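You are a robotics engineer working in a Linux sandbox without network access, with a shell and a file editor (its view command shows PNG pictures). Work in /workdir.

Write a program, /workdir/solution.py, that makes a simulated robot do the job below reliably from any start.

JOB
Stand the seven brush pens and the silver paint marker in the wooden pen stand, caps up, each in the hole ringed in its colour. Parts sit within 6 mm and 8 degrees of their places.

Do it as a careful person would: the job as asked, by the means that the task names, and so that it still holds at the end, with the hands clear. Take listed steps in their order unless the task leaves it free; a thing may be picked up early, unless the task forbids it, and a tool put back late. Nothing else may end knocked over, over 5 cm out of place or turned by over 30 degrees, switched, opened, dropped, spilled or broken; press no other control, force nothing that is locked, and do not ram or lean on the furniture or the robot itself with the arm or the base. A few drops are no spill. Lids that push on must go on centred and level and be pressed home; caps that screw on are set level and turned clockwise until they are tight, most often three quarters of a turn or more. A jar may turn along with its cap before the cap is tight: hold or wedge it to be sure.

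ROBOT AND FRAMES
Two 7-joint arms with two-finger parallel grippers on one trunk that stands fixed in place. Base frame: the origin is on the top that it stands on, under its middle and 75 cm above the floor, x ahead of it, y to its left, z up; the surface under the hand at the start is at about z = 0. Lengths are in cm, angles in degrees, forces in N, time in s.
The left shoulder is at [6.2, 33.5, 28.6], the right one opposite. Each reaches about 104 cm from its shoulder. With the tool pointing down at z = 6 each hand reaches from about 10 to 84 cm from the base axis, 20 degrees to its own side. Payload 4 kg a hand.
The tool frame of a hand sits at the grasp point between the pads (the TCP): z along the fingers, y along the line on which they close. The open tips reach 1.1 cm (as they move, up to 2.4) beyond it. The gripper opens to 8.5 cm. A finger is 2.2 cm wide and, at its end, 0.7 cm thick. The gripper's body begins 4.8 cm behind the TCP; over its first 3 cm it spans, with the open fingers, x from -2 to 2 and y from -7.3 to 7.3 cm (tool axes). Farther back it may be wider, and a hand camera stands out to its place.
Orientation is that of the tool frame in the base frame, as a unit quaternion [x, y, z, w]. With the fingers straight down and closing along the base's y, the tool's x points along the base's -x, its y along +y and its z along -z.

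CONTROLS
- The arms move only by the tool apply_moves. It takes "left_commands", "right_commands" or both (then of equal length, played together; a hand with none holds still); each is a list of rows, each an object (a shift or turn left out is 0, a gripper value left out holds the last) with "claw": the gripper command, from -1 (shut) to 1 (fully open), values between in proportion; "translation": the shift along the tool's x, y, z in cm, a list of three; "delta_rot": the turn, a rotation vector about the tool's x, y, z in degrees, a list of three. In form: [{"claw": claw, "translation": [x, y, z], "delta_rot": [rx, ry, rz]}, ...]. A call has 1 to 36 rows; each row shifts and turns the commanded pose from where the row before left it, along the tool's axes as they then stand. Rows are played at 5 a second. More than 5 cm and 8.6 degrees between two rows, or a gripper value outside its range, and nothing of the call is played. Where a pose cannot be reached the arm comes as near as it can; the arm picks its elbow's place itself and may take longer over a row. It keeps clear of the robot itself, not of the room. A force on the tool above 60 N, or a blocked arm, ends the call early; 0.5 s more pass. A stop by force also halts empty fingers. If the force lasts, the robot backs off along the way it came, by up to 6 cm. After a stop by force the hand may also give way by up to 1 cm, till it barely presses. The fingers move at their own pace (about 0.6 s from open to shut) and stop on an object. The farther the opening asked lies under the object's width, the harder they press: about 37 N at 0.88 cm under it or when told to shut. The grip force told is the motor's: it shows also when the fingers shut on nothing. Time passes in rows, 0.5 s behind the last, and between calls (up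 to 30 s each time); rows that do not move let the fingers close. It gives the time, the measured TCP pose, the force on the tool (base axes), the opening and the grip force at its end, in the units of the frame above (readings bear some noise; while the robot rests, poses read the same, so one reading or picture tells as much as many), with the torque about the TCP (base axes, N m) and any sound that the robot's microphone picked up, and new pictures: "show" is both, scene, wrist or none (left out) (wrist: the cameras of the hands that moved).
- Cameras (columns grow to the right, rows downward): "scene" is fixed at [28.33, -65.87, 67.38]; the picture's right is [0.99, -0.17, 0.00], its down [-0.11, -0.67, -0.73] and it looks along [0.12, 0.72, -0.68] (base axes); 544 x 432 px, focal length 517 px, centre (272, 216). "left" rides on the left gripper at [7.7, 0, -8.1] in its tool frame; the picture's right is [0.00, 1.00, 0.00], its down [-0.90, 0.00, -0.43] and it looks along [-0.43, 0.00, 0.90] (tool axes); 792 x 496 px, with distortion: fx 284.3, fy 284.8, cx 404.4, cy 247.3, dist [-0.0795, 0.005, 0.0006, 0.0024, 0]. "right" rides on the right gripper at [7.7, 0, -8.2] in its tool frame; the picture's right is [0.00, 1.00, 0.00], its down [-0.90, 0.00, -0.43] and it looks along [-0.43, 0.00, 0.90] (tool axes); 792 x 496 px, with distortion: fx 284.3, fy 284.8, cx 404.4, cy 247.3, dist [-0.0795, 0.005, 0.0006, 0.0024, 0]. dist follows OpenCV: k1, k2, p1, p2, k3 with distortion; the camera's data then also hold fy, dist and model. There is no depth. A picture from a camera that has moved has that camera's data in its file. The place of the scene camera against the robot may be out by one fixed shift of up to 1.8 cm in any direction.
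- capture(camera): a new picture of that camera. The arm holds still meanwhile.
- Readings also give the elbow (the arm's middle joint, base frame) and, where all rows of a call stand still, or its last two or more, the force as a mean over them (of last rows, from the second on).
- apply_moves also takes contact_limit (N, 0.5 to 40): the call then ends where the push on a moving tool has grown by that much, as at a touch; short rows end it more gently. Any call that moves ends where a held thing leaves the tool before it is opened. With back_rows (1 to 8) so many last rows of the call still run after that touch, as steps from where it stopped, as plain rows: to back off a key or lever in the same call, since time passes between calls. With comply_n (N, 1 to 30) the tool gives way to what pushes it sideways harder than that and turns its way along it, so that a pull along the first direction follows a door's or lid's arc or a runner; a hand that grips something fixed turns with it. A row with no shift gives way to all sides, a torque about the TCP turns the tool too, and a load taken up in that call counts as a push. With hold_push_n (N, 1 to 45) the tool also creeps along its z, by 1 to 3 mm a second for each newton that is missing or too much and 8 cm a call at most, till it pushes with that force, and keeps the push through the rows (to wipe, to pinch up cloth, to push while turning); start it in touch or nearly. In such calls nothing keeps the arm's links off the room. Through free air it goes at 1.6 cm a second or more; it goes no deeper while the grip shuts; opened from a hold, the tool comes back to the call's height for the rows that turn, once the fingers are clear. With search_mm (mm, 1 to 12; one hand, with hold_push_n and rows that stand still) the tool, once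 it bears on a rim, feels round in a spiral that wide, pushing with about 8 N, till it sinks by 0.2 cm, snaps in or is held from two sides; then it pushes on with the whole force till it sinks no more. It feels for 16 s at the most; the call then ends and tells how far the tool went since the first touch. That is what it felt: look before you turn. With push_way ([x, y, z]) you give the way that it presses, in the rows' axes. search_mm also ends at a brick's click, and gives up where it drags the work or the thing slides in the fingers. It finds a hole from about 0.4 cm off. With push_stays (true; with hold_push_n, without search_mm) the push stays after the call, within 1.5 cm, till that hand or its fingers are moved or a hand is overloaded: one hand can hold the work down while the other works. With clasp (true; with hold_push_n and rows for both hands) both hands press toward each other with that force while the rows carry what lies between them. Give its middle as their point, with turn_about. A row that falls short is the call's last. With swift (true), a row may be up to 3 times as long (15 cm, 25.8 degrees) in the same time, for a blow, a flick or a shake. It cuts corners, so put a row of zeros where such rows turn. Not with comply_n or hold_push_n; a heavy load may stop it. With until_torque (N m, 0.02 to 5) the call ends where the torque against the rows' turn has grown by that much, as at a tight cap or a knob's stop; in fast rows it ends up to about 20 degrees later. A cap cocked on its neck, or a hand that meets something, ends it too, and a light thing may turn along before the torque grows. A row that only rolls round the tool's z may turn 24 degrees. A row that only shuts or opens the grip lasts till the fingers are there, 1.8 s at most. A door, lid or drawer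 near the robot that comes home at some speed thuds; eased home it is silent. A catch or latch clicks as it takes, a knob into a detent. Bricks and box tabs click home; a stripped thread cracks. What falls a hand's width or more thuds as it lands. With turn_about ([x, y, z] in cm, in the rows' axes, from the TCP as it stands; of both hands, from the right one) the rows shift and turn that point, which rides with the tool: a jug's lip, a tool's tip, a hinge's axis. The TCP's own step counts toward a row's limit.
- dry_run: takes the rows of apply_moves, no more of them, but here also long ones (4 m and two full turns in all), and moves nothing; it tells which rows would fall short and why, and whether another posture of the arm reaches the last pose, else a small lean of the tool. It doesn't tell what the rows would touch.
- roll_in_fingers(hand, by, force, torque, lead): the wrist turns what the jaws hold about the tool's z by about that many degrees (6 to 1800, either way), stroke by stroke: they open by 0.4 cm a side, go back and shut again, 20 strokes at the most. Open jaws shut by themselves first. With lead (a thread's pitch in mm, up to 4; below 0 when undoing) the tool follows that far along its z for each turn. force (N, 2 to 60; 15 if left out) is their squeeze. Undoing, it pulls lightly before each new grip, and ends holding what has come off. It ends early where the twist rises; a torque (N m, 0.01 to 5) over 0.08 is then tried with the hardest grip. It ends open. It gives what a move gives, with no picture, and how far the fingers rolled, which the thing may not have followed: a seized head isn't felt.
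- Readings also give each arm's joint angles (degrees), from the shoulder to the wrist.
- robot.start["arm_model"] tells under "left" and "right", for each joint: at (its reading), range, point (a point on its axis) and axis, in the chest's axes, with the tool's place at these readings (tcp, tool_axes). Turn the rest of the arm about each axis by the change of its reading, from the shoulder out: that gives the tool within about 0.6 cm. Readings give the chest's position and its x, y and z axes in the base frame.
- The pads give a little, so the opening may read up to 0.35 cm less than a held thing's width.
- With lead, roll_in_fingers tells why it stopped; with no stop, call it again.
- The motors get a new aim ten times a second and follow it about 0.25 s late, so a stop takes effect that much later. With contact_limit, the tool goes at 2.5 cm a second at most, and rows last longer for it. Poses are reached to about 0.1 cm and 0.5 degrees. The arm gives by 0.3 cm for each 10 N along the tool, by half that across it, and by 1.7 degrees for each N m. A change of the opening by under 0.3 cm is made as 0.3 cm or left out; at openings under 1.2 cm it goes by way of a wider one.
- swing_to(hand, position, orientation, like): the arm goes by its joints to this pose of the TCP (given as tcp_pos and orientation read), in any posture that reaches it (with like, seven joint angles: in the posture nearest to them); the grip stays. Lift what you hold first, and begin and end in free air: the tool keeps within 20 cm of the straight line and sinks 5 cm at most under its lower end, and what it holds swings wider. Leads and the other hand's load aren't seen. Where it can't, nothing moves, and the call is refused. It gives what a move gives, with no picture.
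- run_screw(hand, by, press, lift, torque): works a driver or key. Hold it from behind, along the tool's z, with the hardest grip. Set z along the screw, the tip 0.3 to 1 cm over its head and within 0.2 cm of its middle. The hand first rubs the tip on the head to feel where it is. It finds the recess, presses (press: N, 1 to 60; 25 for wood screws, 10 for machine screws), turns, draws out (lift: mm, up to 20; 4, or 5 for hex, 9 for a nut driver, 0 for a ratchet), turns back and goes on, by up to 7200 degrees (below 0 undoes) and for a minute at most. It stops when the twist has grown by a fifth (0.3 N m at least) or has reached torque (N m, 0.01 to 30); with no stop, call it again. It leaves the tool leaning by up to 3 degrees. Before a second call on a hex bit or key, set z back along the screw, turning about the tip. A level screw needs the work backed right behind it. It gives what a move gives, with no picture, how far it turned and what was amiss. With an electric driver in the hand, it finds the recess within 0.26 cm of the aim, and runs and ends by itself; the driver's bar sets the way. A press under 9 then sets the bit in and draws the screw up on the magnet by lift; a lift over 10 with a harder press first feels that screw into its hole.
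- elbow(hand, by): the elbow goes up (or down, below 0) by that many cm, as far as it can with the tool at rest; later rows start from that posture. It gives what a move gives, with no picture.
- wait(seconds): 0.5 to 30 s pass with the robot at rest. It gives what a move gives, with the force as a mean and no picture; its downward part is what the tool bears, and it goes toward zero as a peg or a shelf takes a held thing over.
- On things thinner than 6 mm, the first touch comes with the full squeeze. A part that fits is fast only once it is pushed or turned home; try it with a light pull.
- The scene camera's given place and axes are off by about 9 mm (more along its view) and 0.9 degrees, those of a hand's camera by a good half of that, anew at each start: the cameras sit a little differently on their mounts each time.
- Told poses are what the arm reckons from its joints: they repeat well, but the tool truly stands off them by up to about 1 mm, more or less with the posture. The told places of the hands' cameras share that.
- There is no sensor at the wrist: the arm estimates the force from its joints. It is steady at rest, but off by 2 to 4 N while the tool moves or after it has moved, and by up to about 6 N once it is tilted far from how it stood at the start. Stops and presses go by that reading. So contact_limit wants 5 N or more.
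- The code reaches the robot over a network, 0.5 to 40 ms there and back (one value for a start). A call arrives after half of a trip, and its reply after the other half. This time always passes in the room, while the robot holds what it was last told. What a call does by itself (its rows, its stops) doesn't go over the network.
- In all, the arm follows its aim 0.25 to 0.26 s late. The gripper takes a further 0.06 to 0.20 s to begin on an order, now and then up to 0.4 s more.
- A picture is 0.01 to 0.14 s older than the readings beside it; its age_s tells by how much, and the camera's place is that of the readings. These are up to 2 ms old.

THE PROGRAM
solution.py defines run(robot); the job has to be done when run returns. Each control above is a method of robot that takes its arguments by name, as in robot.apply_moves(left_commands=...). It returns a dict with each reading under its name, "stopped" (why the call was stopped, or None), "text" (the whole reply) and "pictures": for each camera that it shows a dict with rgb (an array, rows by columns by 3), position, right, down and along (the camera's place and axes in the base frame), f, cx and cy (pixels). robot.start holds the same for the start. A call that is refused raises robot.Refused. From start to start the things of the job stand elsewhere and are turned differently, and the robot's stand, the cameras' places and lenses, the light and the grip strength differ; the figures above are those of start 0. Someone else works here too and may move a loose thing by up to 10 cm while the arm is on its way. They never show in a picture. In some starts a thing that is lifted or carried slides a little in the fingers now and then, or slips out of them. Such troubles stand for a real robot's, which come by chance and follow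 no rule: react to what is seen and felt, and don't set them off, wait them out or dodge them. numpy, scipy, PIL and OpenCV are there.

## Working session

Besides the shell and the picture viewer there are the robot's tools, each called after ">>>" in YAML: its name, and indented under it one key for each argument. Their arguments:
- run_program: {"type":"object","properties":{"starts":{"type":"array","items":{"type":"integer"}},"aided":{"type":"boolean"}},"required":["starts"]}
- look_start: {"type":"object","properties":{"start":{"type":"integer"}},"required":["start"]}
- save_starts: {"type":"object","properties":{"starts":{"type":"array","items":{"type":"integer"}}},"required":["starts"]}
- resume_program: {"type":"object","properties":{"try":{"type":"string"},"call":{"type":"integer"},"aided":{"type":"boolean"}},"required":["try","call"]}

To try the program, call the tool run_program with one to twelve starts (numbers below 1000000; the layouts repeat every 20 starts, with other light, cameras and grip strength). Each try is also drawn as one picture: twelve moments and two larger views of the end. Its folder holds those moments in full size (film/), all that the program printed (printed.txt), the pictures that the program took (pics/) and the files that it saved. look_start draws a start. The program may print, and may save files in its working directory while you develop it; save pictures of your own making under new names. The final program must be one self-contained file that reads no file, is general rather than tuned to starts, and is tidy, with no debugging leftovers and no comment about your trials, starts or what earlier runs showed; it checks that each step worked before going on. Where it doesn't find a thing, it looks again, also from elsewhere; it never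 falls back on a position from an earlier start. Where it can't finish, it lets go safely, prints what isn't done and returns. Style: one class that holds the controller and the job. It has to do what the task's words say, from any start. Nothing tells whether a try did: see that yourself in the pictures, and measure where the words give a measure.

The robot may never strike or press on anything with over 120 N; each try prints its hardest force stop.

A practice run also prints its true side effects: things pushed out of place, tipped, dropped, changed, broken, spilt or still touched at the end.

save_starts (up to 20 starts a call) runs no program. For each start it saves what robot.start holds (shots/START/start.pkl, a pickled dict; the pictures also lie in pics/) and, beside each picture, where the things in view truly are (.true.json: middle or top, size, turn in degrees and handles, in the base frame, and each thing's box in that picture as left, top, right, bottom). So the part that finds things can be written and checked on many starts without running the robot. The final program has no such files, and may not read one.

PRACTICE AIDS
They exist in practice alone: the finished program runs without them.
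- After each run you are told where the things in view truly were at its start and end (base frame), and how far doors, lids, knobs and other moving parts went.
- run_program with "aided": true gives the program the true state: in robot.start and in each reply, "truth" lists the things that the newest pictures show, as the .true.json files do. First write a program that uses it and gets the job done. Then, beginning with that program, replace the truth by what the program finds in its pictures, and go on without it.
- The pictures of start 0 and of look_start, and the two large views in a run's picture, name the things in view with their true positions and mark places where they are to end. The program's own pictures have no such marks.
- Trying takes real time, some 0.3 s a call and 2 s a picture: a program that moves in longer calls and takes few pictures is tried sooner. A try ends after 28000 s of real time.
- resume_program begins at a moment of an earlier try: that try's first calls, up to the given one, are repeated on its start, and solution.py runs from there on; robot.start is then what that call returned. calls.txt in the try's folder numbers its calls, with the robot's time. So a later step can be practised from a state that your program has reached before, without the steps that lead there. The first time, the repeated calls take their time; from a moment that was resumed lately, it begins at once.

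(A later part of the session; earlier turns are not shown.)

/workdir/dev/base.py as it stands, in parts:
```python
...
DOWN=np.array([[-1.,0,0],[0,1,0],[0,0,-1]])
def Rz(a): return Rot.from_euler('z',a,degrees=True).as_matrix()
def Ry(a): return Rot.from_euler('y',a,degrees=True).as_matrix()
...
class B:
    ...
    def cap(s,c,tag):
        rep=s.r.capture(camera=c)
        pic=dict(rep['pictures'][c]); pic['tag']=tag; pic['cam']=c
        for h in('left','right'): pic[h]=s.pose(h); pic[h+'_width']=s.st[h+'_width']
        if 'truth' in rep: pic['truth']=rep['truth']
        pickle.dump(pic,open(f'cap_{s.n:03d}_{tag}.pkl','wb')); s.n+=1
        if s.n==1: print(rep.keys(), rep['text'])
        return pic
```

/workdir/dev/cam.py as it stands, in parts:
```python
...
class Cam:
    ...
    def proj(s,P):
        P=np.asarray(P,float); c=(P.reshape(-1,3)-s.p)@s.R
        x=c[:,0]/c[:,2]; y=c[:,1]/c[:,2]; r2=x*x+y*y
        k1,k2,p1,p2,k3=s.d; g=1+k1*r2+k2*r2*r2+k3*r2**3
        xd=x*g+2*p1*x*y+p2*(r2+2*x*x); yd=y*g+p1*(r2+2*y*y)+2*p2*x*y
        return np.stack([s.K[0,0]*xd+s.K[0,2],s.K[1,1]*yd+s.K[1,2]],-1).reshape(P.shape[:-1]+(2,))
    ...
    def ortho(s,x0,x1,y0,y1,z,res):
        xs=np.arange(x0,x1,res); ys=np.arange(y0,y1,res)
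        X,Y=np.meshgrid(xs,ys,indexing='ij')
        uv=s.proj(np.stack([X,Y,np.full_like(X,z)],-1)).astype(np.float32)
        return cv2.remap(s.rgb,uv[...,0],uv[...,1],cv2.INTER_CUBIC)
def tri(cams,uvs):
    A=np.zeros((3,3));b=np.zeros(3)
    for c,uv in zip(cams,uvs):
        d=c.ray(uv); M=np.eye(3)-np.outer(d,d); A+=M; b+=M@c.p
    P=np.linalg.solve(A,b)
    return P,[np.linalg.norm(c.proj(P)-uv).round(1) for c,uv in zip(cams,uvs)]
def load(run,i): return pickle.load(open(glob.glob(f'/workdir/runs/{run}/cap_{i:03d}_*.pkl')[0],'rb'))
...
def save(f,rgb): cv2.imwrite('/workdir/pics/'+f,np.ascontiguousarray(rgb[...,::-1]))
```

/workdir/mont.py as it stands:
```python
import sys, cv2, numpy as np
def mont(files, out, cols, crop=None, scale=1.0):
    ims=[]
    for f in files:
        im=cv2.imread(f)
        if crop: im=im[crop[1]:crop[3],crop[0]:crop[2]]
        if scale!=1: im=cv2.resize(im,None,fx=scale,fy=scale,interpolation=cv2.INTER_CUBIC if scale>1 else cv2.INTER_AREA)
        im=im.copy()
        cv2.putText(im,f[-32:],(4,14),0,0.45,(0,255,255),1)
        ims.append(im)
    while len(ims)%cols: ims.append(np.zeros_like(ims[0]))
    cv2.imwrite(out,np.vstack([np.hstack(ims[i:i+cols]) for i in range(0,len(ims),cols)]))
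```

View /workdir/pics/a.png

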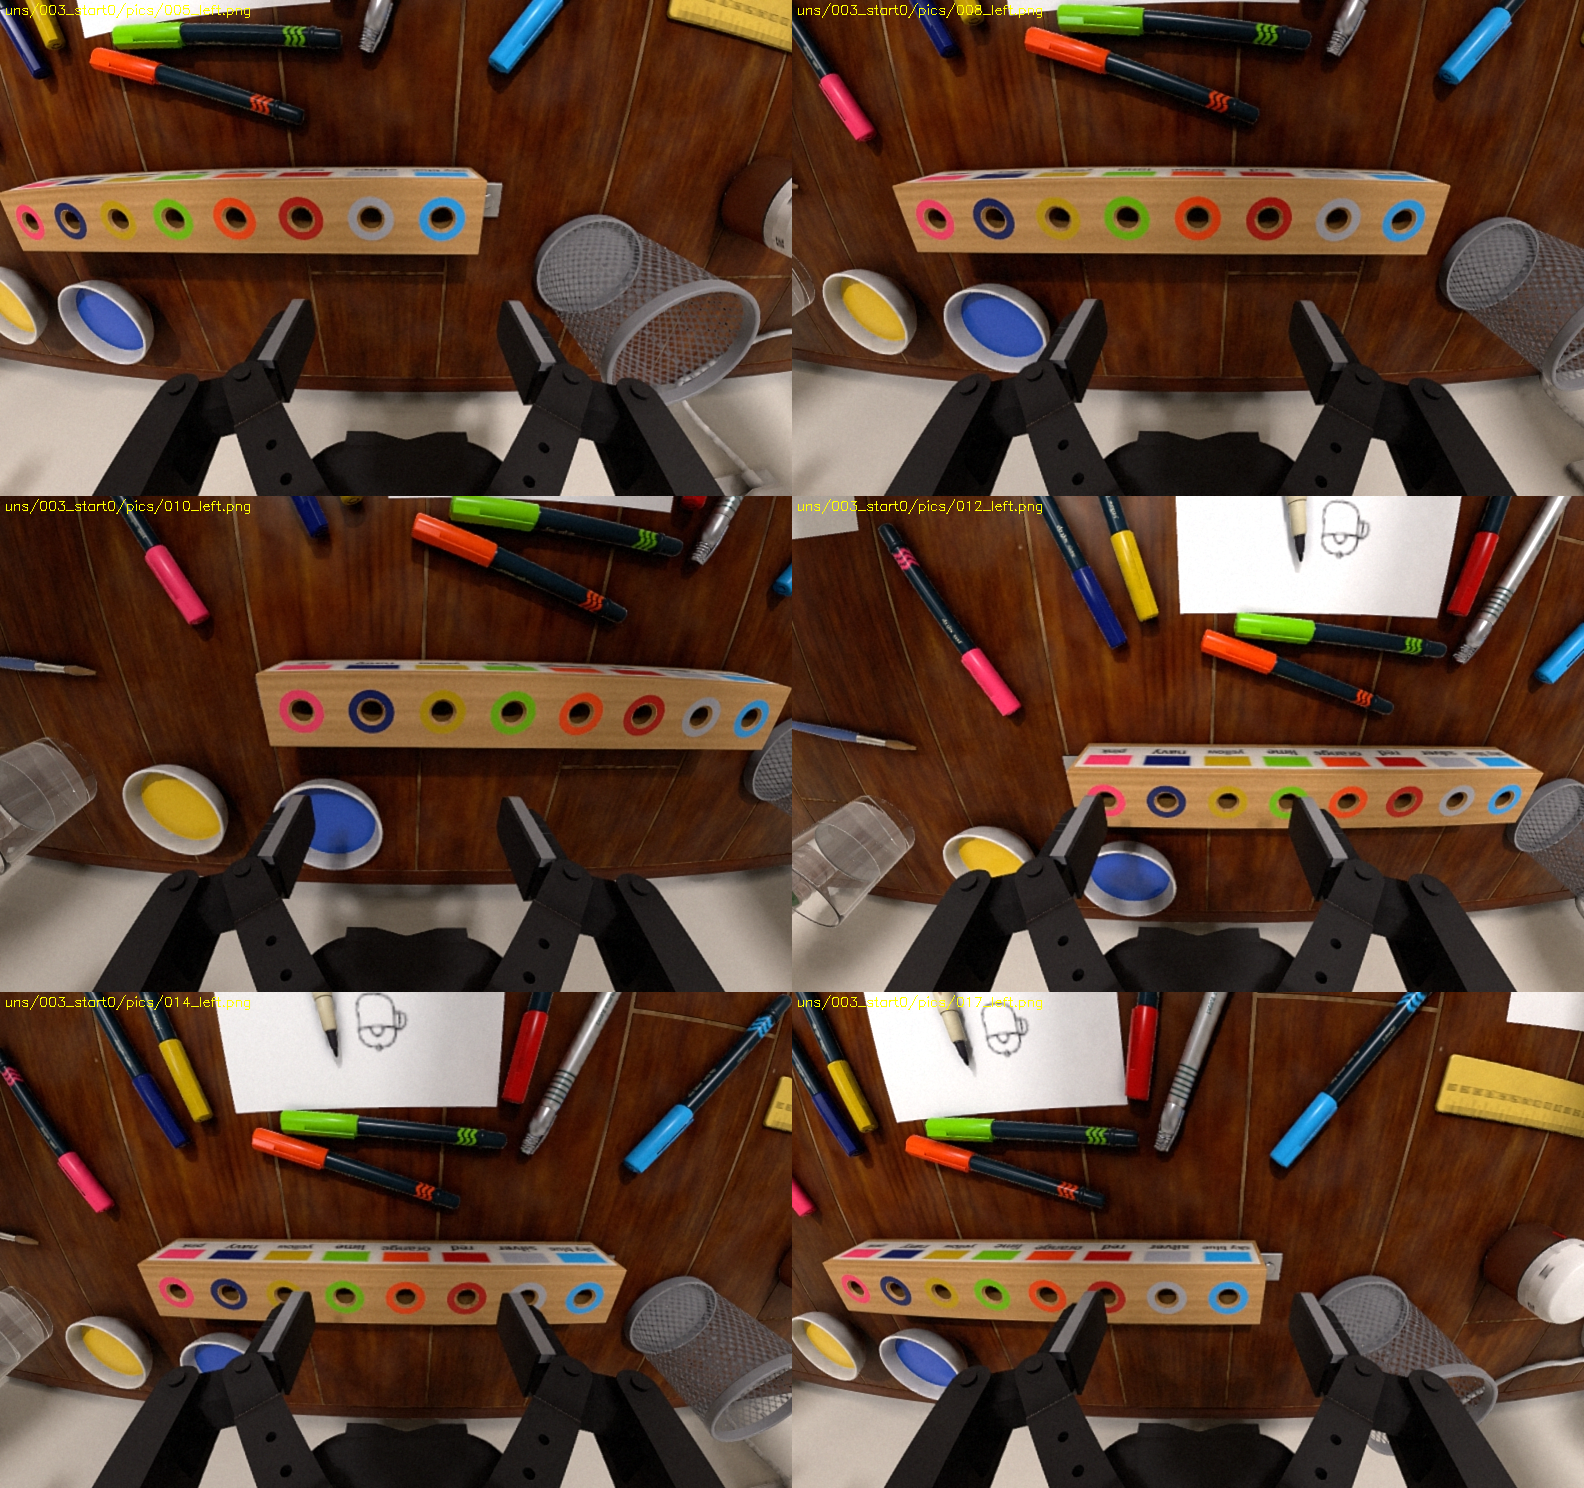

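```bash
cd /workdir/dev; sed -i "s/pic\[h\]=s.pose(h)/pic[h+'_pose']=s.pose(h)/" base.py
python3 - <<'E'
import pickle,glob,numpy as np
for f in glob.glob('/workdir/runs/003_start0/cap_*.pkl'):
    d=pickle.load(open(f,'rb'))
    d['left_pose']=d.pop('left'); d['right_pose']=d['right']; d['right']=np.cross(d['down'],d['along'])
    pickle.dump(d,open(f.replace('/workdir/runs/003_start0/','/tmp/'),'wb'))
E
mkdir -p /workdir/runs/x003 && mv /tmp/cap_*.pkl /workdir/runs/x003/
python3 - <<'E'
from cam import *
C=[Cam(load('x003',i)) for i in range(1,7)]
print('sky',tri([C[0],C[1],C[2],C[4],C[5]],[(442,218),(1403-792,219),(751,717-496),(585,1296-992),(1228-792,1297-992)]))
print('pink',tri([C[0],C[1],C[2],C[4],C[5]],[(31,221),(935-792,218),(301,711-496),(176,1292-992),(855-792,1289-992)]))
print('lime',tri([C[0],C[1],C[2],C[4],C[5]],[(173,218),(1127-792,217),(513,712-496),(344,1296-992),(993-792,1293-992)]))
save('a1.png',np.vstack([c.ortho(42,49,-20,16,4.5,0.025) for c in C[:3]]))
E
```

```text
sky (array([45.65592762, 10.00406376,  3.0427398 ]), [np.float64(0.7), np.float64(0.5), np.float64(1.0), np.float64(1.3), np.float64(0.7)])
pink (array([ 45.49659031, -17.98600102,   2.9919133 ]), [np.float64(1.7), np.float64(0.6), np.float64(1.6), np.float64(0.7), np.float64(1.2)])
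lime (array([45.56669875, -5.99609462,  2.98472355]), [np.float64(1.1), np.float64(0.4), np.float64(1.6), np.float64(0.5), np.float64(1.1)])
```

View /workdir/pics/a1.png

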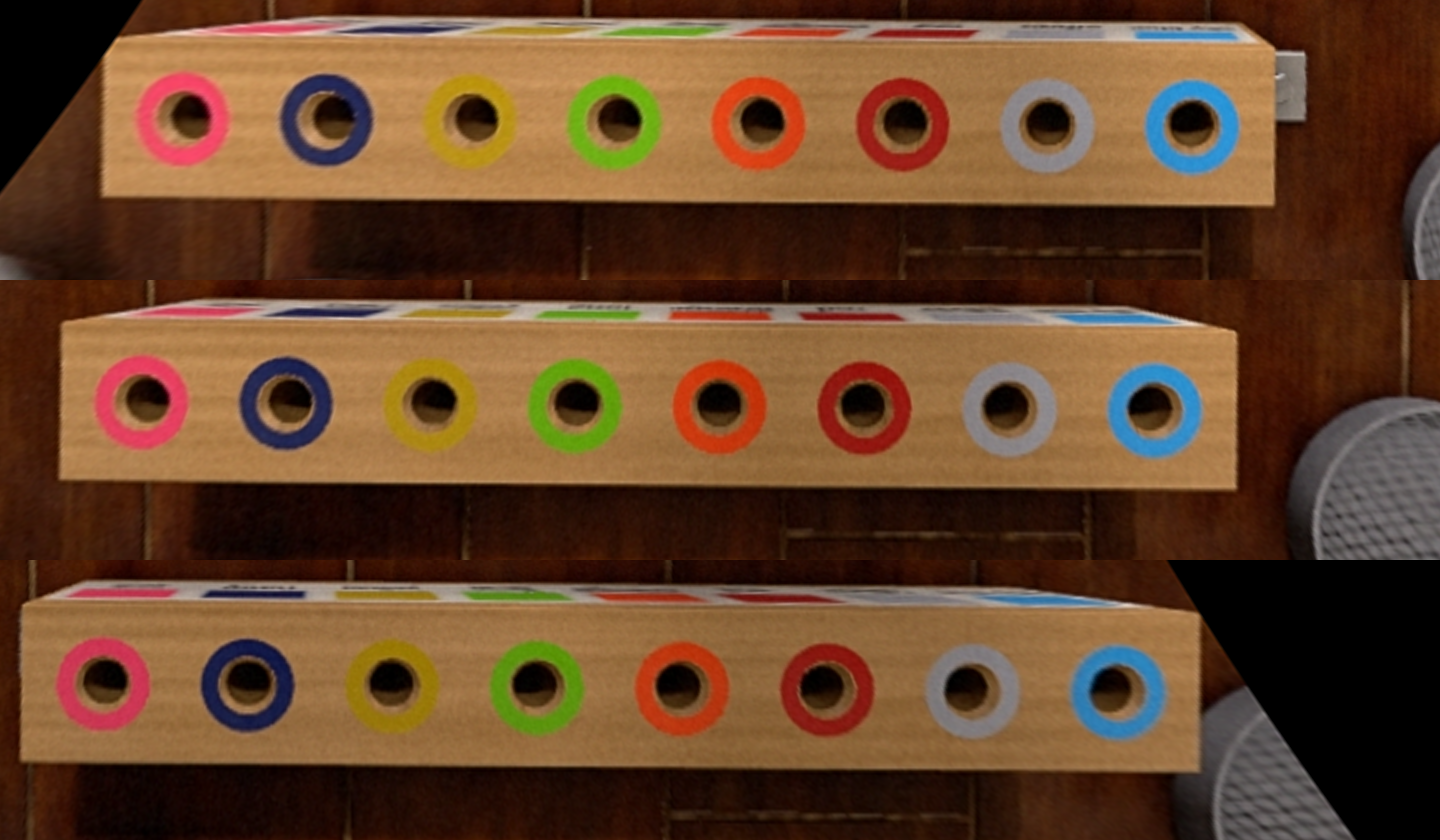

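```bash
cd /workdir/dev; python3 - <<'E'
from cam import *
out=[]
for i,ax in ((17,0),(18,1),(19,1)):
    d=load('x003',i); c=Cam(d); p,R=d['right_pose']
    res=0.05
    us=np.arange(-12,12,res); zs=np.arange(-32,5,res)
    Z,U=np.meshgrid(zs,us,indexing='ij')
    P=p+U[...,None]*R[:,ax]+Z[...,None]*R[:,2]
    uv=c.proj(P).astype(np.float32)
    g=(255*(c.rgb/255.)**0.6).astype(np.uint8)
    im=cv2.remap(g,uv[...,0],uv[...,1],cv2.INTER_CUBIC)
    for u in range(-12,12,2):
        cv2.line(im,(int((u+12)/res),0),(int((u+12)/res),im.shape[0]),(0,255,0) if u==0 else (90,90,200),1); cv2.putText(im,str(u),(int((u+12)/res)+2,12),0,.4,(255,255,0))
    for z in range(-32,5,2):
        cv2.line(im,(0,int((z+32)/res)),(im.shape[1],int((z+32)/res)),(0,255,0) if z==0 else (90,90,200),1); cv2.putText(im,str(z),(2,int((z+32)/res)-2),0,.4,(255,255,0))
    out.append(im); print(c.p,p)
save('a2.png',np.hstack(out))
c=Cam(load('x003',9)); a=c.ortho(18,38,-26,-2,0.57,0.025)
c=Cam(load('x003',7)); b=c.ortho(18,38,0,24,0.57,0.025)
save('a3.png',np.hstack([a,b]))
E
```

```text
[35.02 19.05 21.72] [ 37.91 -22.03  16.05]
[35.02 19.06 21.71] [ 38.08 -22.    16.07]
[35.03 19.06 21.71] [ 38.06 -22.    16.05]
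```

View /workdir/pics/a2.png

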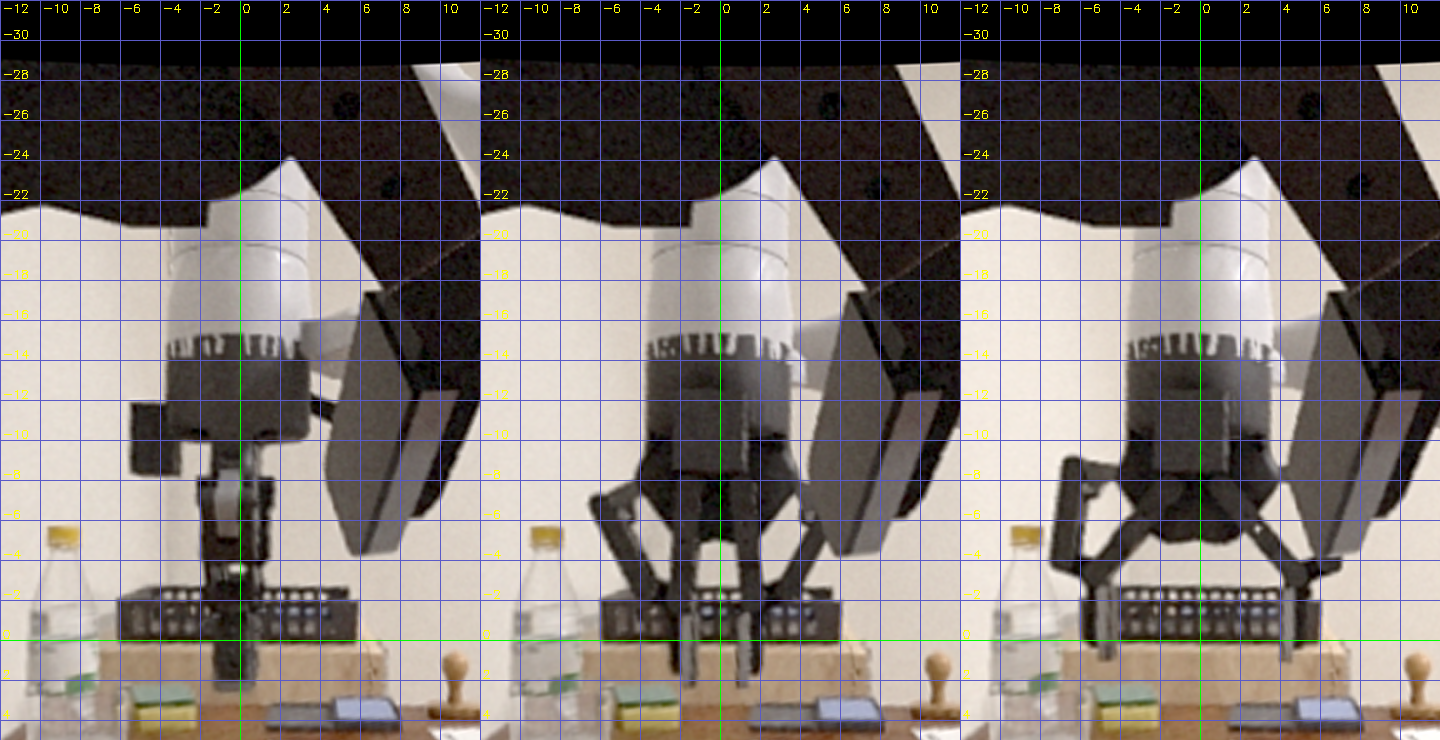

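View /workdir/pics/a3.png

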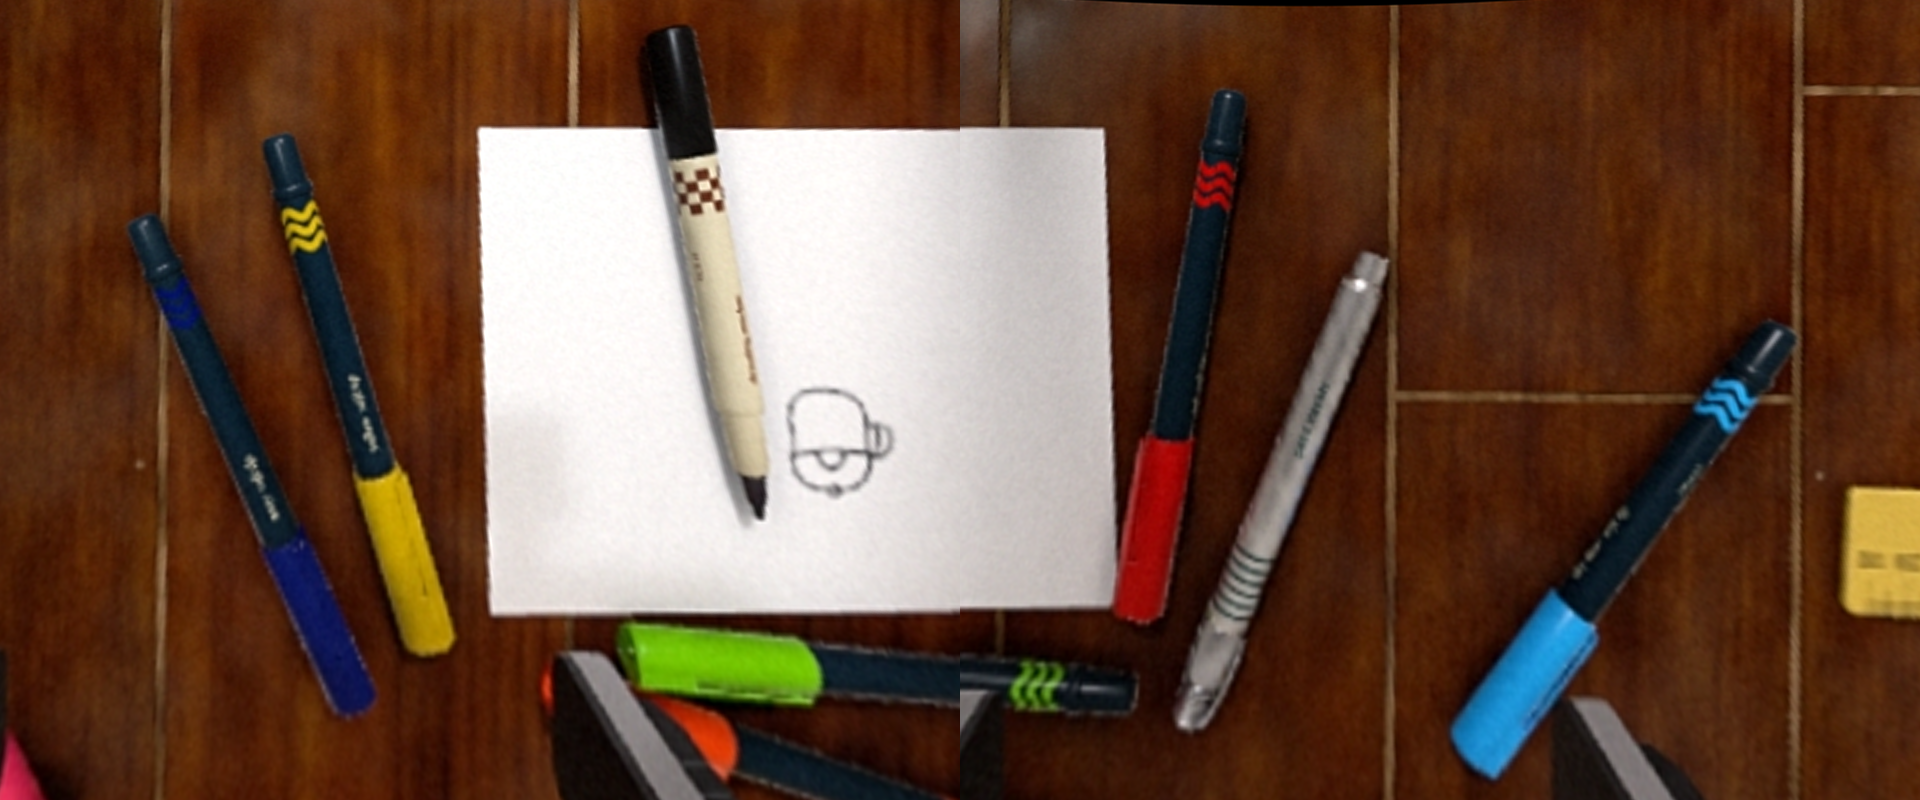

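```bash
cd /workdir/dev; cat > kin.py <<'E'
import numpy as np
from scipy.spatial.transform import Rotation as Rot
class Kin:
    def __init__(s,start,h):
        m=start['arm_model'][h]; C=np.array(start['chest axes'],float).T; o=np.array(start['chest position'],float)
        s.at=np.array(m['at']); s.lim=np.array(m['range']); s.pt=np.array(m['point'])@C.T+o
        s.ax=np.array(m['axis'])@C.T; s.ax/=np.linalg.norm(s.ax,axis=1)[:,None]
        s.tcp=C@np.array(m['tcp'])+o; s.R0=Rot.from_matrix(C@np.array(m['tool_axes']).T).as_matrix()
    def fk(s,q):
        q=np.atleast_2d(q); n=len(q); R=np.tile(np.eye(3),(n,1,1)); t=np.zeros((n,3)); P=[];A=[]
        for i in range(7):
            P.append(R@s.pt[i]+t); A.append(R@s.ax[i])
            Ri=Rot.from_rotvec(np.radians(q[:,i]-s.at[i])[:,None]*s.ax[i]).as_matrix()
            R=R@Ri; t=P[-1]-R@s.pt[i]
        return R@s.tcp+t,R@s.R0,np.stack(P,1),np.stack(A,1)
E
python3 - <<'E'
from kin import *
import pickle
np.set_printoptions(precision=2,suppress=True,linewidth=150)
for st in (0,4):
  d=pickle.load(open(f'../shots/{st}/start.pkl','rb'))
  for h in('left','right'):
    k=Kin(d,h); p,R,P,A=k.fk(np.zeros(7)); print(st,h,p,R[0].round(2).tolist(),'\n',np.c_[P[0],A[0]])
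d=pickle.load(open(f'../shots/0/start.pkl','rb'))
k=Kin(d,'left')
for q in ([55.8, 49.1, -18.0, 75.1, 16.2, 58.3, 103.4],[-50.5, 59.3, -94.8, 131.5, 61.3, 23.2, 175.6],[18.2, 39.3, -19.8, 94.1, 16.3, 49.5, 135.6]):
    p,R,P,A=k.fk(q); print(p,P[0,[3,5]])
for st in range(20):
  d=pickle.load(open(f'../shots/{st}/start.pkl','rb')); print(st,d['left_joint angles'],d['right_joint angles'],d['left_elbow'],d['right_elbow'])
E
```

```text
0 left [[  6.02  32.87 133.05]] [[-1.0, -0.0, 0.0], [0.0, -1.0, 0.0], [0.0, 0.0, 1.0]] 
 [[  6.01  33.    15.76   0.     0.    -1.  ]
 [  6.01  33.53  28.59   0.     1.     0.  ]
 [  6.01  34.18  49.63   0.    -0.     1.  ]
 [  6.01  33.54  70.67   0.     1.     0.  ]
 [  6.01  32.9   91.51  -0.     0.     1.  ]
 [  6.02  32.88 102.1    0.     1.     0.  ]
 [  6.02  32.87 118.84   0.     0.     1.  ]]
0 right [[  5.99 -32.87 133.05]] [[-1.0, -0.0, 0.0], [0.0, -1.0, -0.0], [0.0, -0.0, 1.0]] 
 [[  5.99 -33.    15.76   0.     0.     1.  ]
 [  6.   -33.54  28.59   0.     1.     0.  ]
 [  6.   -34.18  49.63  -0.     0.    -1.  ]
 [  6.   -33.54  70.67   0.     1.     0.  ]
 [  6.   -32.9   91.51  -0.     0.    -1.  ]
 [  6.   -32.89 102.1    0.     1.     0.  ]
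 [  5.99 -32.87 118.85  -0.     0.    -1.  ]]
4 left [[  6.01  32.87 133.03]] [[-1.0, -0.0, -0.0], [0.0, -1.0, -0.0], [-0.0, -0.0, 1.0]] 
 [[  6.03  33.02  15.74   0.     0.    -1.  ]
 [  6.03  33.55  28.57   0.     1.     0.  ]
 [  6.03  34.19  49.61   0.    -0.     1.  ]
 [  6.03  33.55  70.65   0.     1.     0.  ]
 [  6.03  32.92  91.49  -0.    -0.     1.  ]
 [  6.02  32.9  102.08   0.     1.     0.  ]
 [  6.01  32.88 118.83  -0.    -0.     1.  ]]
4 right [[  6.03 -32.85 133.03]] [[-1.0, -0.0, 0.0], [0.0, -1.0, -0.0], [0.0, -0.0, 1.0]] 
 [[  6.01 -32.98  15.74   0.     0.     1.  ]
 [  6.01 -33.51  28.57   0.     1.     0.  ]
 [  6.02 -34.16  49.61  -0.    -0.    -1.  ]
 [  6.02 -33.52  70.65   0.     1.     0.  ]
 [  6.02 -32.88  91.49  -0.     0.    -1.  ]
 [  6.03 -32.87 102.08   0.     1.     0.  ]
 [  6.03 -32.85 118.83  -0.     0.    -1.  ]]
[[ 30.08 -19.04   8.94]] [[ 24.28   7.11  56.29]
 [ 29.98 -19.1   39.89]]
[[38.03  8.3  22.45]] [[27.88 61.45 50.63]
 [33.67 31.71 42.23]]
[[47.95  7.94 10.05]] [[31.35 25.27 61.29]
 [48.    7.96 41.  ]]
0 [16.9, 9.6, -23.3, 87.2, 3.8, 84.0, 139.7] [-35.7, 32.4, -76.1, 83.0, 31.4, 88.5, 141.1] [12.61, 31.61, 70.11] [23.29, -46.7, 64.41]
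1 [-4.7, 13.2, -34.2, 84.1, 7.4, 84.9, 150.5] [2.7, 18.7, -32.2, 87.6, 10.1, 76.5, 144.1] [15.21, 34.4, 69.59] [19.2, -32.99, 68.49]
2 [-26.5, 33.3, -66.4, 84.5, 30.5, 82.0, 139.5] [-18.1, 31.0, -51.7, 87.8, 24.9, 73.4, 143.3] [25.8, 43.9, 64.11] [25.9, -40.3, 64.89]
3 [116.3, -34.4, 66.0, 100.1, 31.2, 94.7, 128.3] [8.1, 23.4, -33.0, 83.3, 12.9, 77.0, 138.3] [17.09, 53.5, 63.6] [22.3, -31.3, 67.29]
4 [7.0, 19.1, -29.9, 79.7, 9.5, 83.7, 143.4] [118.3, -40.9, 76.4, 97.7, 39.6, 92.9, 136.4] [19.49, 32.01, 68.4] [19.72, -56.4, 60.81]
5 [-41.4, 27.7, -75.1, 83.0, 26.7, 89.4, 147.8] [7.4, 23.8, -31.9, 88.9, 13.1, 71.1, 138.7] [19.6, 46.3, 66.09] [22.62, -31.5, 67.19]
6 [1.3, 24.0, -42.0, 83.0, 16.0, 79.2, 136.2] [-49.0, 39.8, -90.8, 94.9, 39.9, 86.7, 135.3] [22.69, 33.3, 67.19] [22.39, -53.8, 61.3]
7 [-31.4, 28.6, -66.2, 83.2, 26.1, 85.1, 145.6] [-6.3, 16.4, -40.2, 85.1, 10.6, 82.4, 145.8] [22.29, 44.0, 65.79] [17.39, -35.0, 69.1]
8 [-24.6, 32.0, -61.8, 85.8, 28.5, 79.1, 141.1] [13.4, 25.2, -27.5, 84.7, 11.8, 73.0, 137.8] [25.5, 42.9, 64.51] [23.3, -29.51, 66.79]
9 [-4.4, 14.7, -35.9, 84.6, 8.5, 83.4, 148.5] [-23.7, 30.8, -53.8, 81.8, 24.8, 79.8, 149.5] [16.18, 34.49, 69.4] [25.01, -42.2, 65.0]
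10 [-5.7, 8.2, -27.4, 89.1, 3.8, 83.7, 158.3] [13.5, 19.6, -22.7, 79.1, 7.5, 82.7, 144.1] [11.61, 34.22, 70.3] [19.61, -30.31, 68.31]
11 [32.0, 14.5, 64.6, 96.2, -13.3, 77.8, -145.4] [36.2, 16.7, -8.2, 86.8, 2.4, 76.6, 135.5] [15.91, 27.9, 69.19] [16.02, -26.4, 68.91]
12 [1.4, 9.9, -22.1, 88.3, 3.8, 82.5, 156.3] [-4.2, 19.5, -41.3, 86.9, 13.0, 78.6, 141.9] [12.99, 33.39, 70.1] [19.6, -34.71, 68.4]
13 [9.2, 15.5, 32.5, 95.0, -8.6, 72.2, -155.0] [21.0, 27.8, -22.2, 80.4, 10.6, 73.8, 136.1] [17.5, 31.81, 69.0] [24.4, -26.59, 65.89]
14 [9.7, 11.9, 29.9, 95.0, -6.1, 74.7, -158.8] [46.7, 12.9, 8.9, 88.0, -2.1, 79.3, 142.4] [15.0, 32.09, 69.69] [12.9, -26.51, 69.59]
15 [-42.7, 26.3, -72.2, 87.3, 25.1, 84.7, 149.9] [31.0, 15.2, -12.7, 89.7, 3.5, 75.3, 135.9] [18.6, 46.01, 66.61] [15.6, -27.89, 69.2]
16 [-34.3, 27.3, -82.7, 88.8, 27.1, 87.7, 131.4] [-29.0, 30.6, -68.1, 80.1, 28.2, 87.8, 142.8] [20.91, 44.49, 66.31] [23.8, -43.9, 65.11]
17 [-39.0, 18.7, -74.4, 91.9, 18.1, 83.3, 143.2] [-0.9, 19.8, -38.8, 84.4, 12.4, 80.2, 141.6] [15.39, 41.9, 68.61] [19.91, -33.9, 68.3]
18 [-12.5, 12.3, -38.4, 95.9, 7.9, 74.5, 152.7] [-8.4, 19.8, -44.8, 90.9, 14.3, 75.2, 141.6] [14.29, 35.49, 69.8] [19.48, -35.71, 68.31]
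19 [-16.7, 28.1, -47.5, 86.4, 21.1, 74.7, 147.1] [-6.8, 18.8, -43.2, 87.6, 13.0, 78.7, 142.6] [24.4, 39.29, 65.92] [19.01, -35.28, 68.47]
```

```bash
cd /workdir/dev; cat >> kin.py <<'E'
    def ik(s,p,R,q3,flip):
        """batch: p (n,3), R (n,3,3), q3 (n), flip (n) in +-1 -> q, ok"""
        p=np.atleast_2d(p).astype(float); n=len(p); R=np.broadcast_to(R,(n,3,3))
        p0,R0,P0,A0=(a[0] for a in s.fk(np.zeros(7)))
        W=p+R@(R0.T@(P0[5]-p0)); d=W-P0[1]
        a,b=np.linalg.norm(P0[3]-P0[1]),np.linalg.norm(P0[5]-P0[3]); r=np.clip(np.linalg.norm(d,axis=1),a-b+1,a+b-.1)
        q=np.zeros((n,7)); q[:,0]=np.degrees(np.arctan2(d[:,1],d[:,0]))*np.sign(A0[0,2]); q[:,2]=q3
        q[:,1]=np.degrees(np.arctan2(np.hypot(d[:,0],d[:,1]),d[:,2])-np.arccos((a*a+r*r-b*b)/(2*a*r)))
        q[:,3]=180-np.degrees(np.arccos((a*a+b*b-r*r)/(2*a*b)))
        for _ in range(12):
            _,Rf,P,A=s.fk(q); J=np.cross(A[:,[0,1,3]],P[:,5:6]-P[:,[0,1,3]])
            e=W-P[:,5]
            q[:,[0,1,3]]+=np.degrees(np.linalg.solve(J@J.transpose(0,2,1)+np.eye(3),J@e[...,None])[...,0]).clip(-20,20)
        _,Rf,P,A=s.fk(q)
        M=R0@Rf.transpose(0,2,1)@R@R0.T
        e=Rot.from_matrix(M).as_euler('ZYZ',degrees=True)
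        e=np.where((np.broadcast_to(flip,n)<0)[:,None],e*[1,-1,1]+[180,0,180],e)
        q[:,4:]=e*np.sign([A0[4,2],A0[5,1],A0[6,2]])
        q=(q+180)%360-180
        ok=(np.linalg.norm(W-P[:,5],axis=1)<0.05)&np.all((q>s.lim[:,0]+4)&(q<s.lim[:,1]-4),axis=1)
        return q,ok
E
python3 - <<'E'
from kin import *
from base import *
import pickle
np.set_printoptions(precision=1,suppress=True,linewidth=150)
d=pickle.load(open(f'../shots/0/start.pkl','rb'))
def show(h,p,R,tag):
    k=Kin(d,h)
    for q3 in (-30,0,30):
      for f in (1,-1):
        q,ok=k.ik(np.array(p),R,q3,f); pp,RR,P,A=k.fk(q)
        print(tag,h,q3,f,q[0],ok[0],'elbow',P[0,3],'wrist',P[0,5],'err',np.abs(pp[0]-p).max().round(2),np.abs(RR[0]-R).max().round(3))
show('right',[29,-17,2.7],Rz(17)@Ry(25)@DOWN,'pick')
show('right',[45.5,-10,9],Rz(0)@Ry(-65)@DOWN,'ins')
show('right',[37,-6,2.7],Rz(-106)@Ry(25)@DOWN,'pick or')
show('left',[37,-6,2.7],Rz(-106)@Ry(25)@DOWN,'pick or')
show('left',[31,17,2.7],Rz(-37)@Ry(25)@DOWN,'pick sky')
show('left',[45.5,10,9],Rz(0)@Ry(-65)@DOWN,'ins')
print((Ry(25)@DOWN).round(2),(Ry(-65)@DOWN).round(2))
E
```

```text
pick right -30 1 [  8.6  47.2 -30.  113.7  18.7  49.8 146.9] True elbow [ 36.4 -29.   57.4] wrist [ 41.5 -13.2  30.7] err 0.03 0.0
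pick right -30 -1 [   8.6   47.2  -30.   113.7 -161.3  -49.8  -33.1] True elbow [ 36.4 -29.   57.4] wrist [ 41.5 -13.2  30.7] err 0.02 0.0
pick right 0 1 [ 29.   42.4   0.  114.5  -6.8  47.8 173.6] False elbow [ 31.1 -19.7  59.7] wrist [ 41.5 -13.2  30.7] err 0.03 0.0
pick right 0 -1 [ 29.   42.4   0.  114.5 173.2 -47.8  -6.4] False elbow [ 31.1 -19.7  59.7] wrist [ 41.5 -13.2  30.7] err 0.03 0.0
pick right 30 1 [  49.7   45.3   30.   115.3  -29.2   54.1 -162.2] True elbow [ 26.  -10.4  57.9] wrist [ 41.5 -13.2  30.7] err 0.03 0.0
pick right 30 -1 [ 49.7  45.3  30.  115.3 150.8 -54.1  17.8] True elbow [ 26.  -10.4  57.9] wrist [ 41.5 -13.2  30.8] err 0.03 0.0
ins right -30 1 [ 40.6  62.2 -30.  140.2 120.2  96.9  -1.8] True elbow [34.6 -9.3 48.5] wrist [ 17.5 -10.   22.1] err 0.02 0.0
ins right -30 -1 [ 40.6  62.2 -30.  140.2 -59.8 -96.9 178.2] False elbow [34.6 -9.3 48.5] wrist [ 17.5 -10.   22.1] err 0.04 0.0
ins right 0 1 [ 63.3  55.9   0.  141.  122.4  73.4 -15.7] True elbow [22.2 -2.1 52.2] wrist [ 17.5 -10.   22.1] err 0.02 0.0
ins right 0 -1 [ 63.3  55.9   0.  141.  -57.6 -73.4 164.3] True elbow [22.2 -2.1 52.2] wrist [ 17.5 -10.   22.1] err 0.04 0.0
ins right 30 1 [ 85.9  60.1  30.  141.8 132.3  52.1 -33.5] False elbow [ 9.2  3.5 49.3] wrist [ 17.5 -10.   22.1] err 0.02 0.0
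ins right 30 -1 [ 85.9  60.1  30.  141.8 -47.7 -52.1 146.5] False elbow [ 9.2  3.5 49.3] wrist [ 17.5 -10.   22.1] err 0.04 0.0
pick or right -30 1 [   5.7   42.8  -30.   131.9  169.8    8.  -121.3] True elbow [ 34.3 -30.8  59.7] wrist [ 33.4 -18.6  30.7] err 0.05 0.0
pick or right -30 -1 [  5.7  42.8 -30.  131.9 -10.2  -8.   58.7] True elbow [ 34.3 -30.8  59.7] wrist [ 33.4 -18.6  30.7] err 0.02 0.0
pick or right 0 1 [  27.5   38.     0.   132.7 -114.6   19.7  159.6] True elbow [ 29.2 -21.5  61.8] wrist [ 33.4 -18.6  30.7] err 0.05 0.0
pick or right 0 -1 [ 27.5  38.    0.  132.7  65.4 -19.7 -20.4] True elbow [ 29.2 -21.5  61.8] wrist [ 33.4 -18.6  30.7] err 0.02 0.0
pick or right 30 1 [  49.4   40.8   30.   133.5 -104.2   37.8  146.2] True elbow [ 24.5 -12.3  60.2] wrist [ 33.4 -18.6  30.8] err 0.05 0.0
pick or right 30 -1 [ 49.4  40.8  30.  133.5  75.8 -37.8 -33.8] True elbow [ 24.5 -12.3  60.2] wrist [ 33.4 -18.6  30.7] err 0.02 0.0
pick or left -30 1 [  47.    60.8  -30.    74.9   42.4   76.5 -162.3] True elbow [31.4  6.7 49.4] wrist [ 33.4 -18.6  30.7] err 0.03 0.0
pick or left -30 -1 [  47.    60.8  -30.    74.9 -137.6  -76.5   17.7] True elbow [31.4  6.7 49.4] wrist [ 33.4 -18.6  30.8] err 0.04 0.0
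pick or left 0 1 [  61.9   56.5    0.    75.7   18.5   67.5 -146. ] True elbow [23.   2.3 51.8] wrist [ 33.4 -18.6  30.7] err 0.03 0.0
pick or left 0 -1 [  61.9   56.5    0.    75.7 -161.5  -67.5   34. ] True elbow [23.   2.3 51.8] wrist [ 33.4 -18.6  30.8] err 0.04 0.0
pick or left 30 1 [  77.3   59.1   30.    76.5   -7.4   65.8 -126.8] True elbow [14.6 -2.2 50. ] wrist [ 33.4 -18.6  30.8] err 0.03 0.0
pick or left 30 -1 [ 77.3  59.1  30.   76.5 172.6 -65.8  53.2] False elbow [14.6 -2.2 50. ] wrist [ 33.4 -18.6  30.8] err 0.04 0.0
pick sky left -30 1 [ 13.8  48.5 -30.  109.8  25.5  55.5 157.2] True elbow [36.6 26.1 56.7] wrist [41.4  9.1 30.7] err 0.03 0.0
pick sky left -30 -1 [  13.8   48.5  -30.   109.8 -154.5  -55.5  -22.8] True elbow [36.6 26.1 56.7] wrist [41.5  9.1 30.7] err 0.04 0.0
pick sky left 0 1 [  33.8   43.6    0.   110.5    1.7   50.8 -178.2] False elbow [30.4 17.3 59. ] wrist [41.4  9.1 30.8] err 0.02 0.0
pick sky left 0 -1 [  33.8   43.6    0.   110.5 -178.3  -50.8    1.8] False elbow [30.4 17.3 59. ] wrist [41.5  9.1 30.8] err 0.04 0.0
pick sky left 30 1 [  54.1   46.6   30.   111.4  -21.5   54.3 -153.7] True elbow [24.6  8.4 57.3] wrist [41.4  9.1 30.8] err 0.03 0.0
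pick sky left 30 -1 [ 54.1  46.6  30.  111.4 158.5 -54.3  26.3] True elbow [24.6  8.4 57.3] wrist [41.5  9.2 30.8] err 0.03 0.0
ins left -30 1 [ 40.6  62.3 -30.  140.2 120.1  97.   -1.9] True elbow [34.6  9.3 48.4] wrist [17.5 10.  22.1] err 0.03 0.0
ins left -30 -1 [ 40.6  62.3 -30.  140.2 -59.9 -97.  178.1] False elbow [34.6  9.3 48.4] wrist [17.5 10.  22.1] err 0.04 0.0
ins left 0 1 [ 63.3  56.    0.  141.  122.3  73.4 -15.8] False elbow [22.2  2.1 52.1] wrist [17.5 10.  22.1] err 0.04 0.0
ins left 0 -1 [ 63.3  56.    0.  141.  -57.7 -73.4 164.2] False elbow [22.2  2.1 52.1] wrist [17.5 10.  22.1] err 0.04 0.0
ins left 30 1 [ 85.9  60.2  30.  141.8 132.3  52.1 -33.6] False elbow [ 9.2 -3.5 49.3] wrist [17.5 10.  22.1] err 0.04 0.0
ins left 30 -1 [ 85.9  60.2  30.  141.8 -47.7 -52.1 146.4] False elbow [ 9.2 -3.5 49.3] wrist [17.5 10.  22.1] err 0.03 0.0
[[-0.9  0.  -0.4]
 [ 0.   1.   0. ]
 [ 0.4  0.  -0.9]] [[-0.4  0.   0.9]
 [ 0.   1.   0. ]
 [-0.9  0.  -0.4]]
```

```bash
cd /workdir; python3 -c "
from mont import *
mont([f'shots/{i}/pics/000_scene.png' for i in range(11,20)],'pics/m3.png',3)
"; for i in 11 12 13 14 15 16 17 18 19; do cat shots/$i/pics/000_scene.json; echo; done
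```

```text
{"position": [-12.93, 140.72, 94.88], "right": [-0.9479, -0.3185, 0.0], "down": [-0.1634, 0.4864, -0.8583], "along": [0.2733, -0.8136, -0.5131], "f": 593.5, "cx": 272.0, "cy": 216.0, "age_s": 0.026}
{"position": [31.01, -67.32, 65.22], "right": [0.9988, 0.0491, 0.0], "down": [0.0325, -0.6613, -0.7494], "along": [-0.0368, 0.7485, -0.6621], "f": 517.8, "cx": 272.0, "cy": 216.0, "age_s": 0.067}
{"position": [29.46, -54.21, 62.12], "right": [0.9973, -0.0729, 0.0], "down": [-0.0462, -0.6327, -0.773], "along": [0.0563, 0.771, -0.6343], "f": 534.1, "cx": 272.0, "cy": 216.0, "age_s": 0.098}
{"position": [18.95, -52.31, 73.33], "right": [0.9605, -0.2782, 0.0], "down": [-0.1945, -0.6715, -0.715], "along": [0.1989, 0.6868, -0.6991], "f": 472.6, "cx": 272.0, "cy": 216.0, "age_s": 0.072}
{"position": [31.35, -45.56, 80.26], "right": [0.9936, 0.1128, 0.0], "down": [0.093, -0.8185, -0.5669], "along": [-0.064, 0.5632, -0.8238], "f": 523.0, "cx": 272.0, "cy": 216.0, "age_s": 0.023}
{"position": [-10.87, 38.37, 71.87], "right": [-0.7252, -0.6885, 0.0], "down": [-0.4678, 0.4928, -0.7337], "along": [0.5052, -0.5321, -0.6794], "f": 526.2, "cx": 272.0, "cy": 216.0, "age_s": 0.071}
{"position": [35.99, -63.6, 56.9], "right": [0.9848, 0.1734, 0.0], "down": [0.1046, -0.5943, -0.7974], "along": [-0.1383, 0.7853, -0.6034], "f": 550.8, "cx": 272.0, "cy": 216.0, "age_s": 0.098}
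{"position": [-3.7, -33.74, 82.19], "right": [0.7272, -0.6864, 0.0], "down": [-0.5484, -0.581, -0.6015], "along": [0.4128, 0.4374, -0.7989], "f": 586.2, "cx": 272.0, "cy": 216.0, "age_s": 0.027}
{"position": [-17.99, 48.53, 108.54], "right": [-0.6962, -0.7178, 0.0], "down": [-0.568, 0.5509, -0.6114], "along": [0.4389, -0.4257, -0.7913], "f": 593.5, "cx": 272.0, "cy": 216.0, "age_s": 0.108}
```

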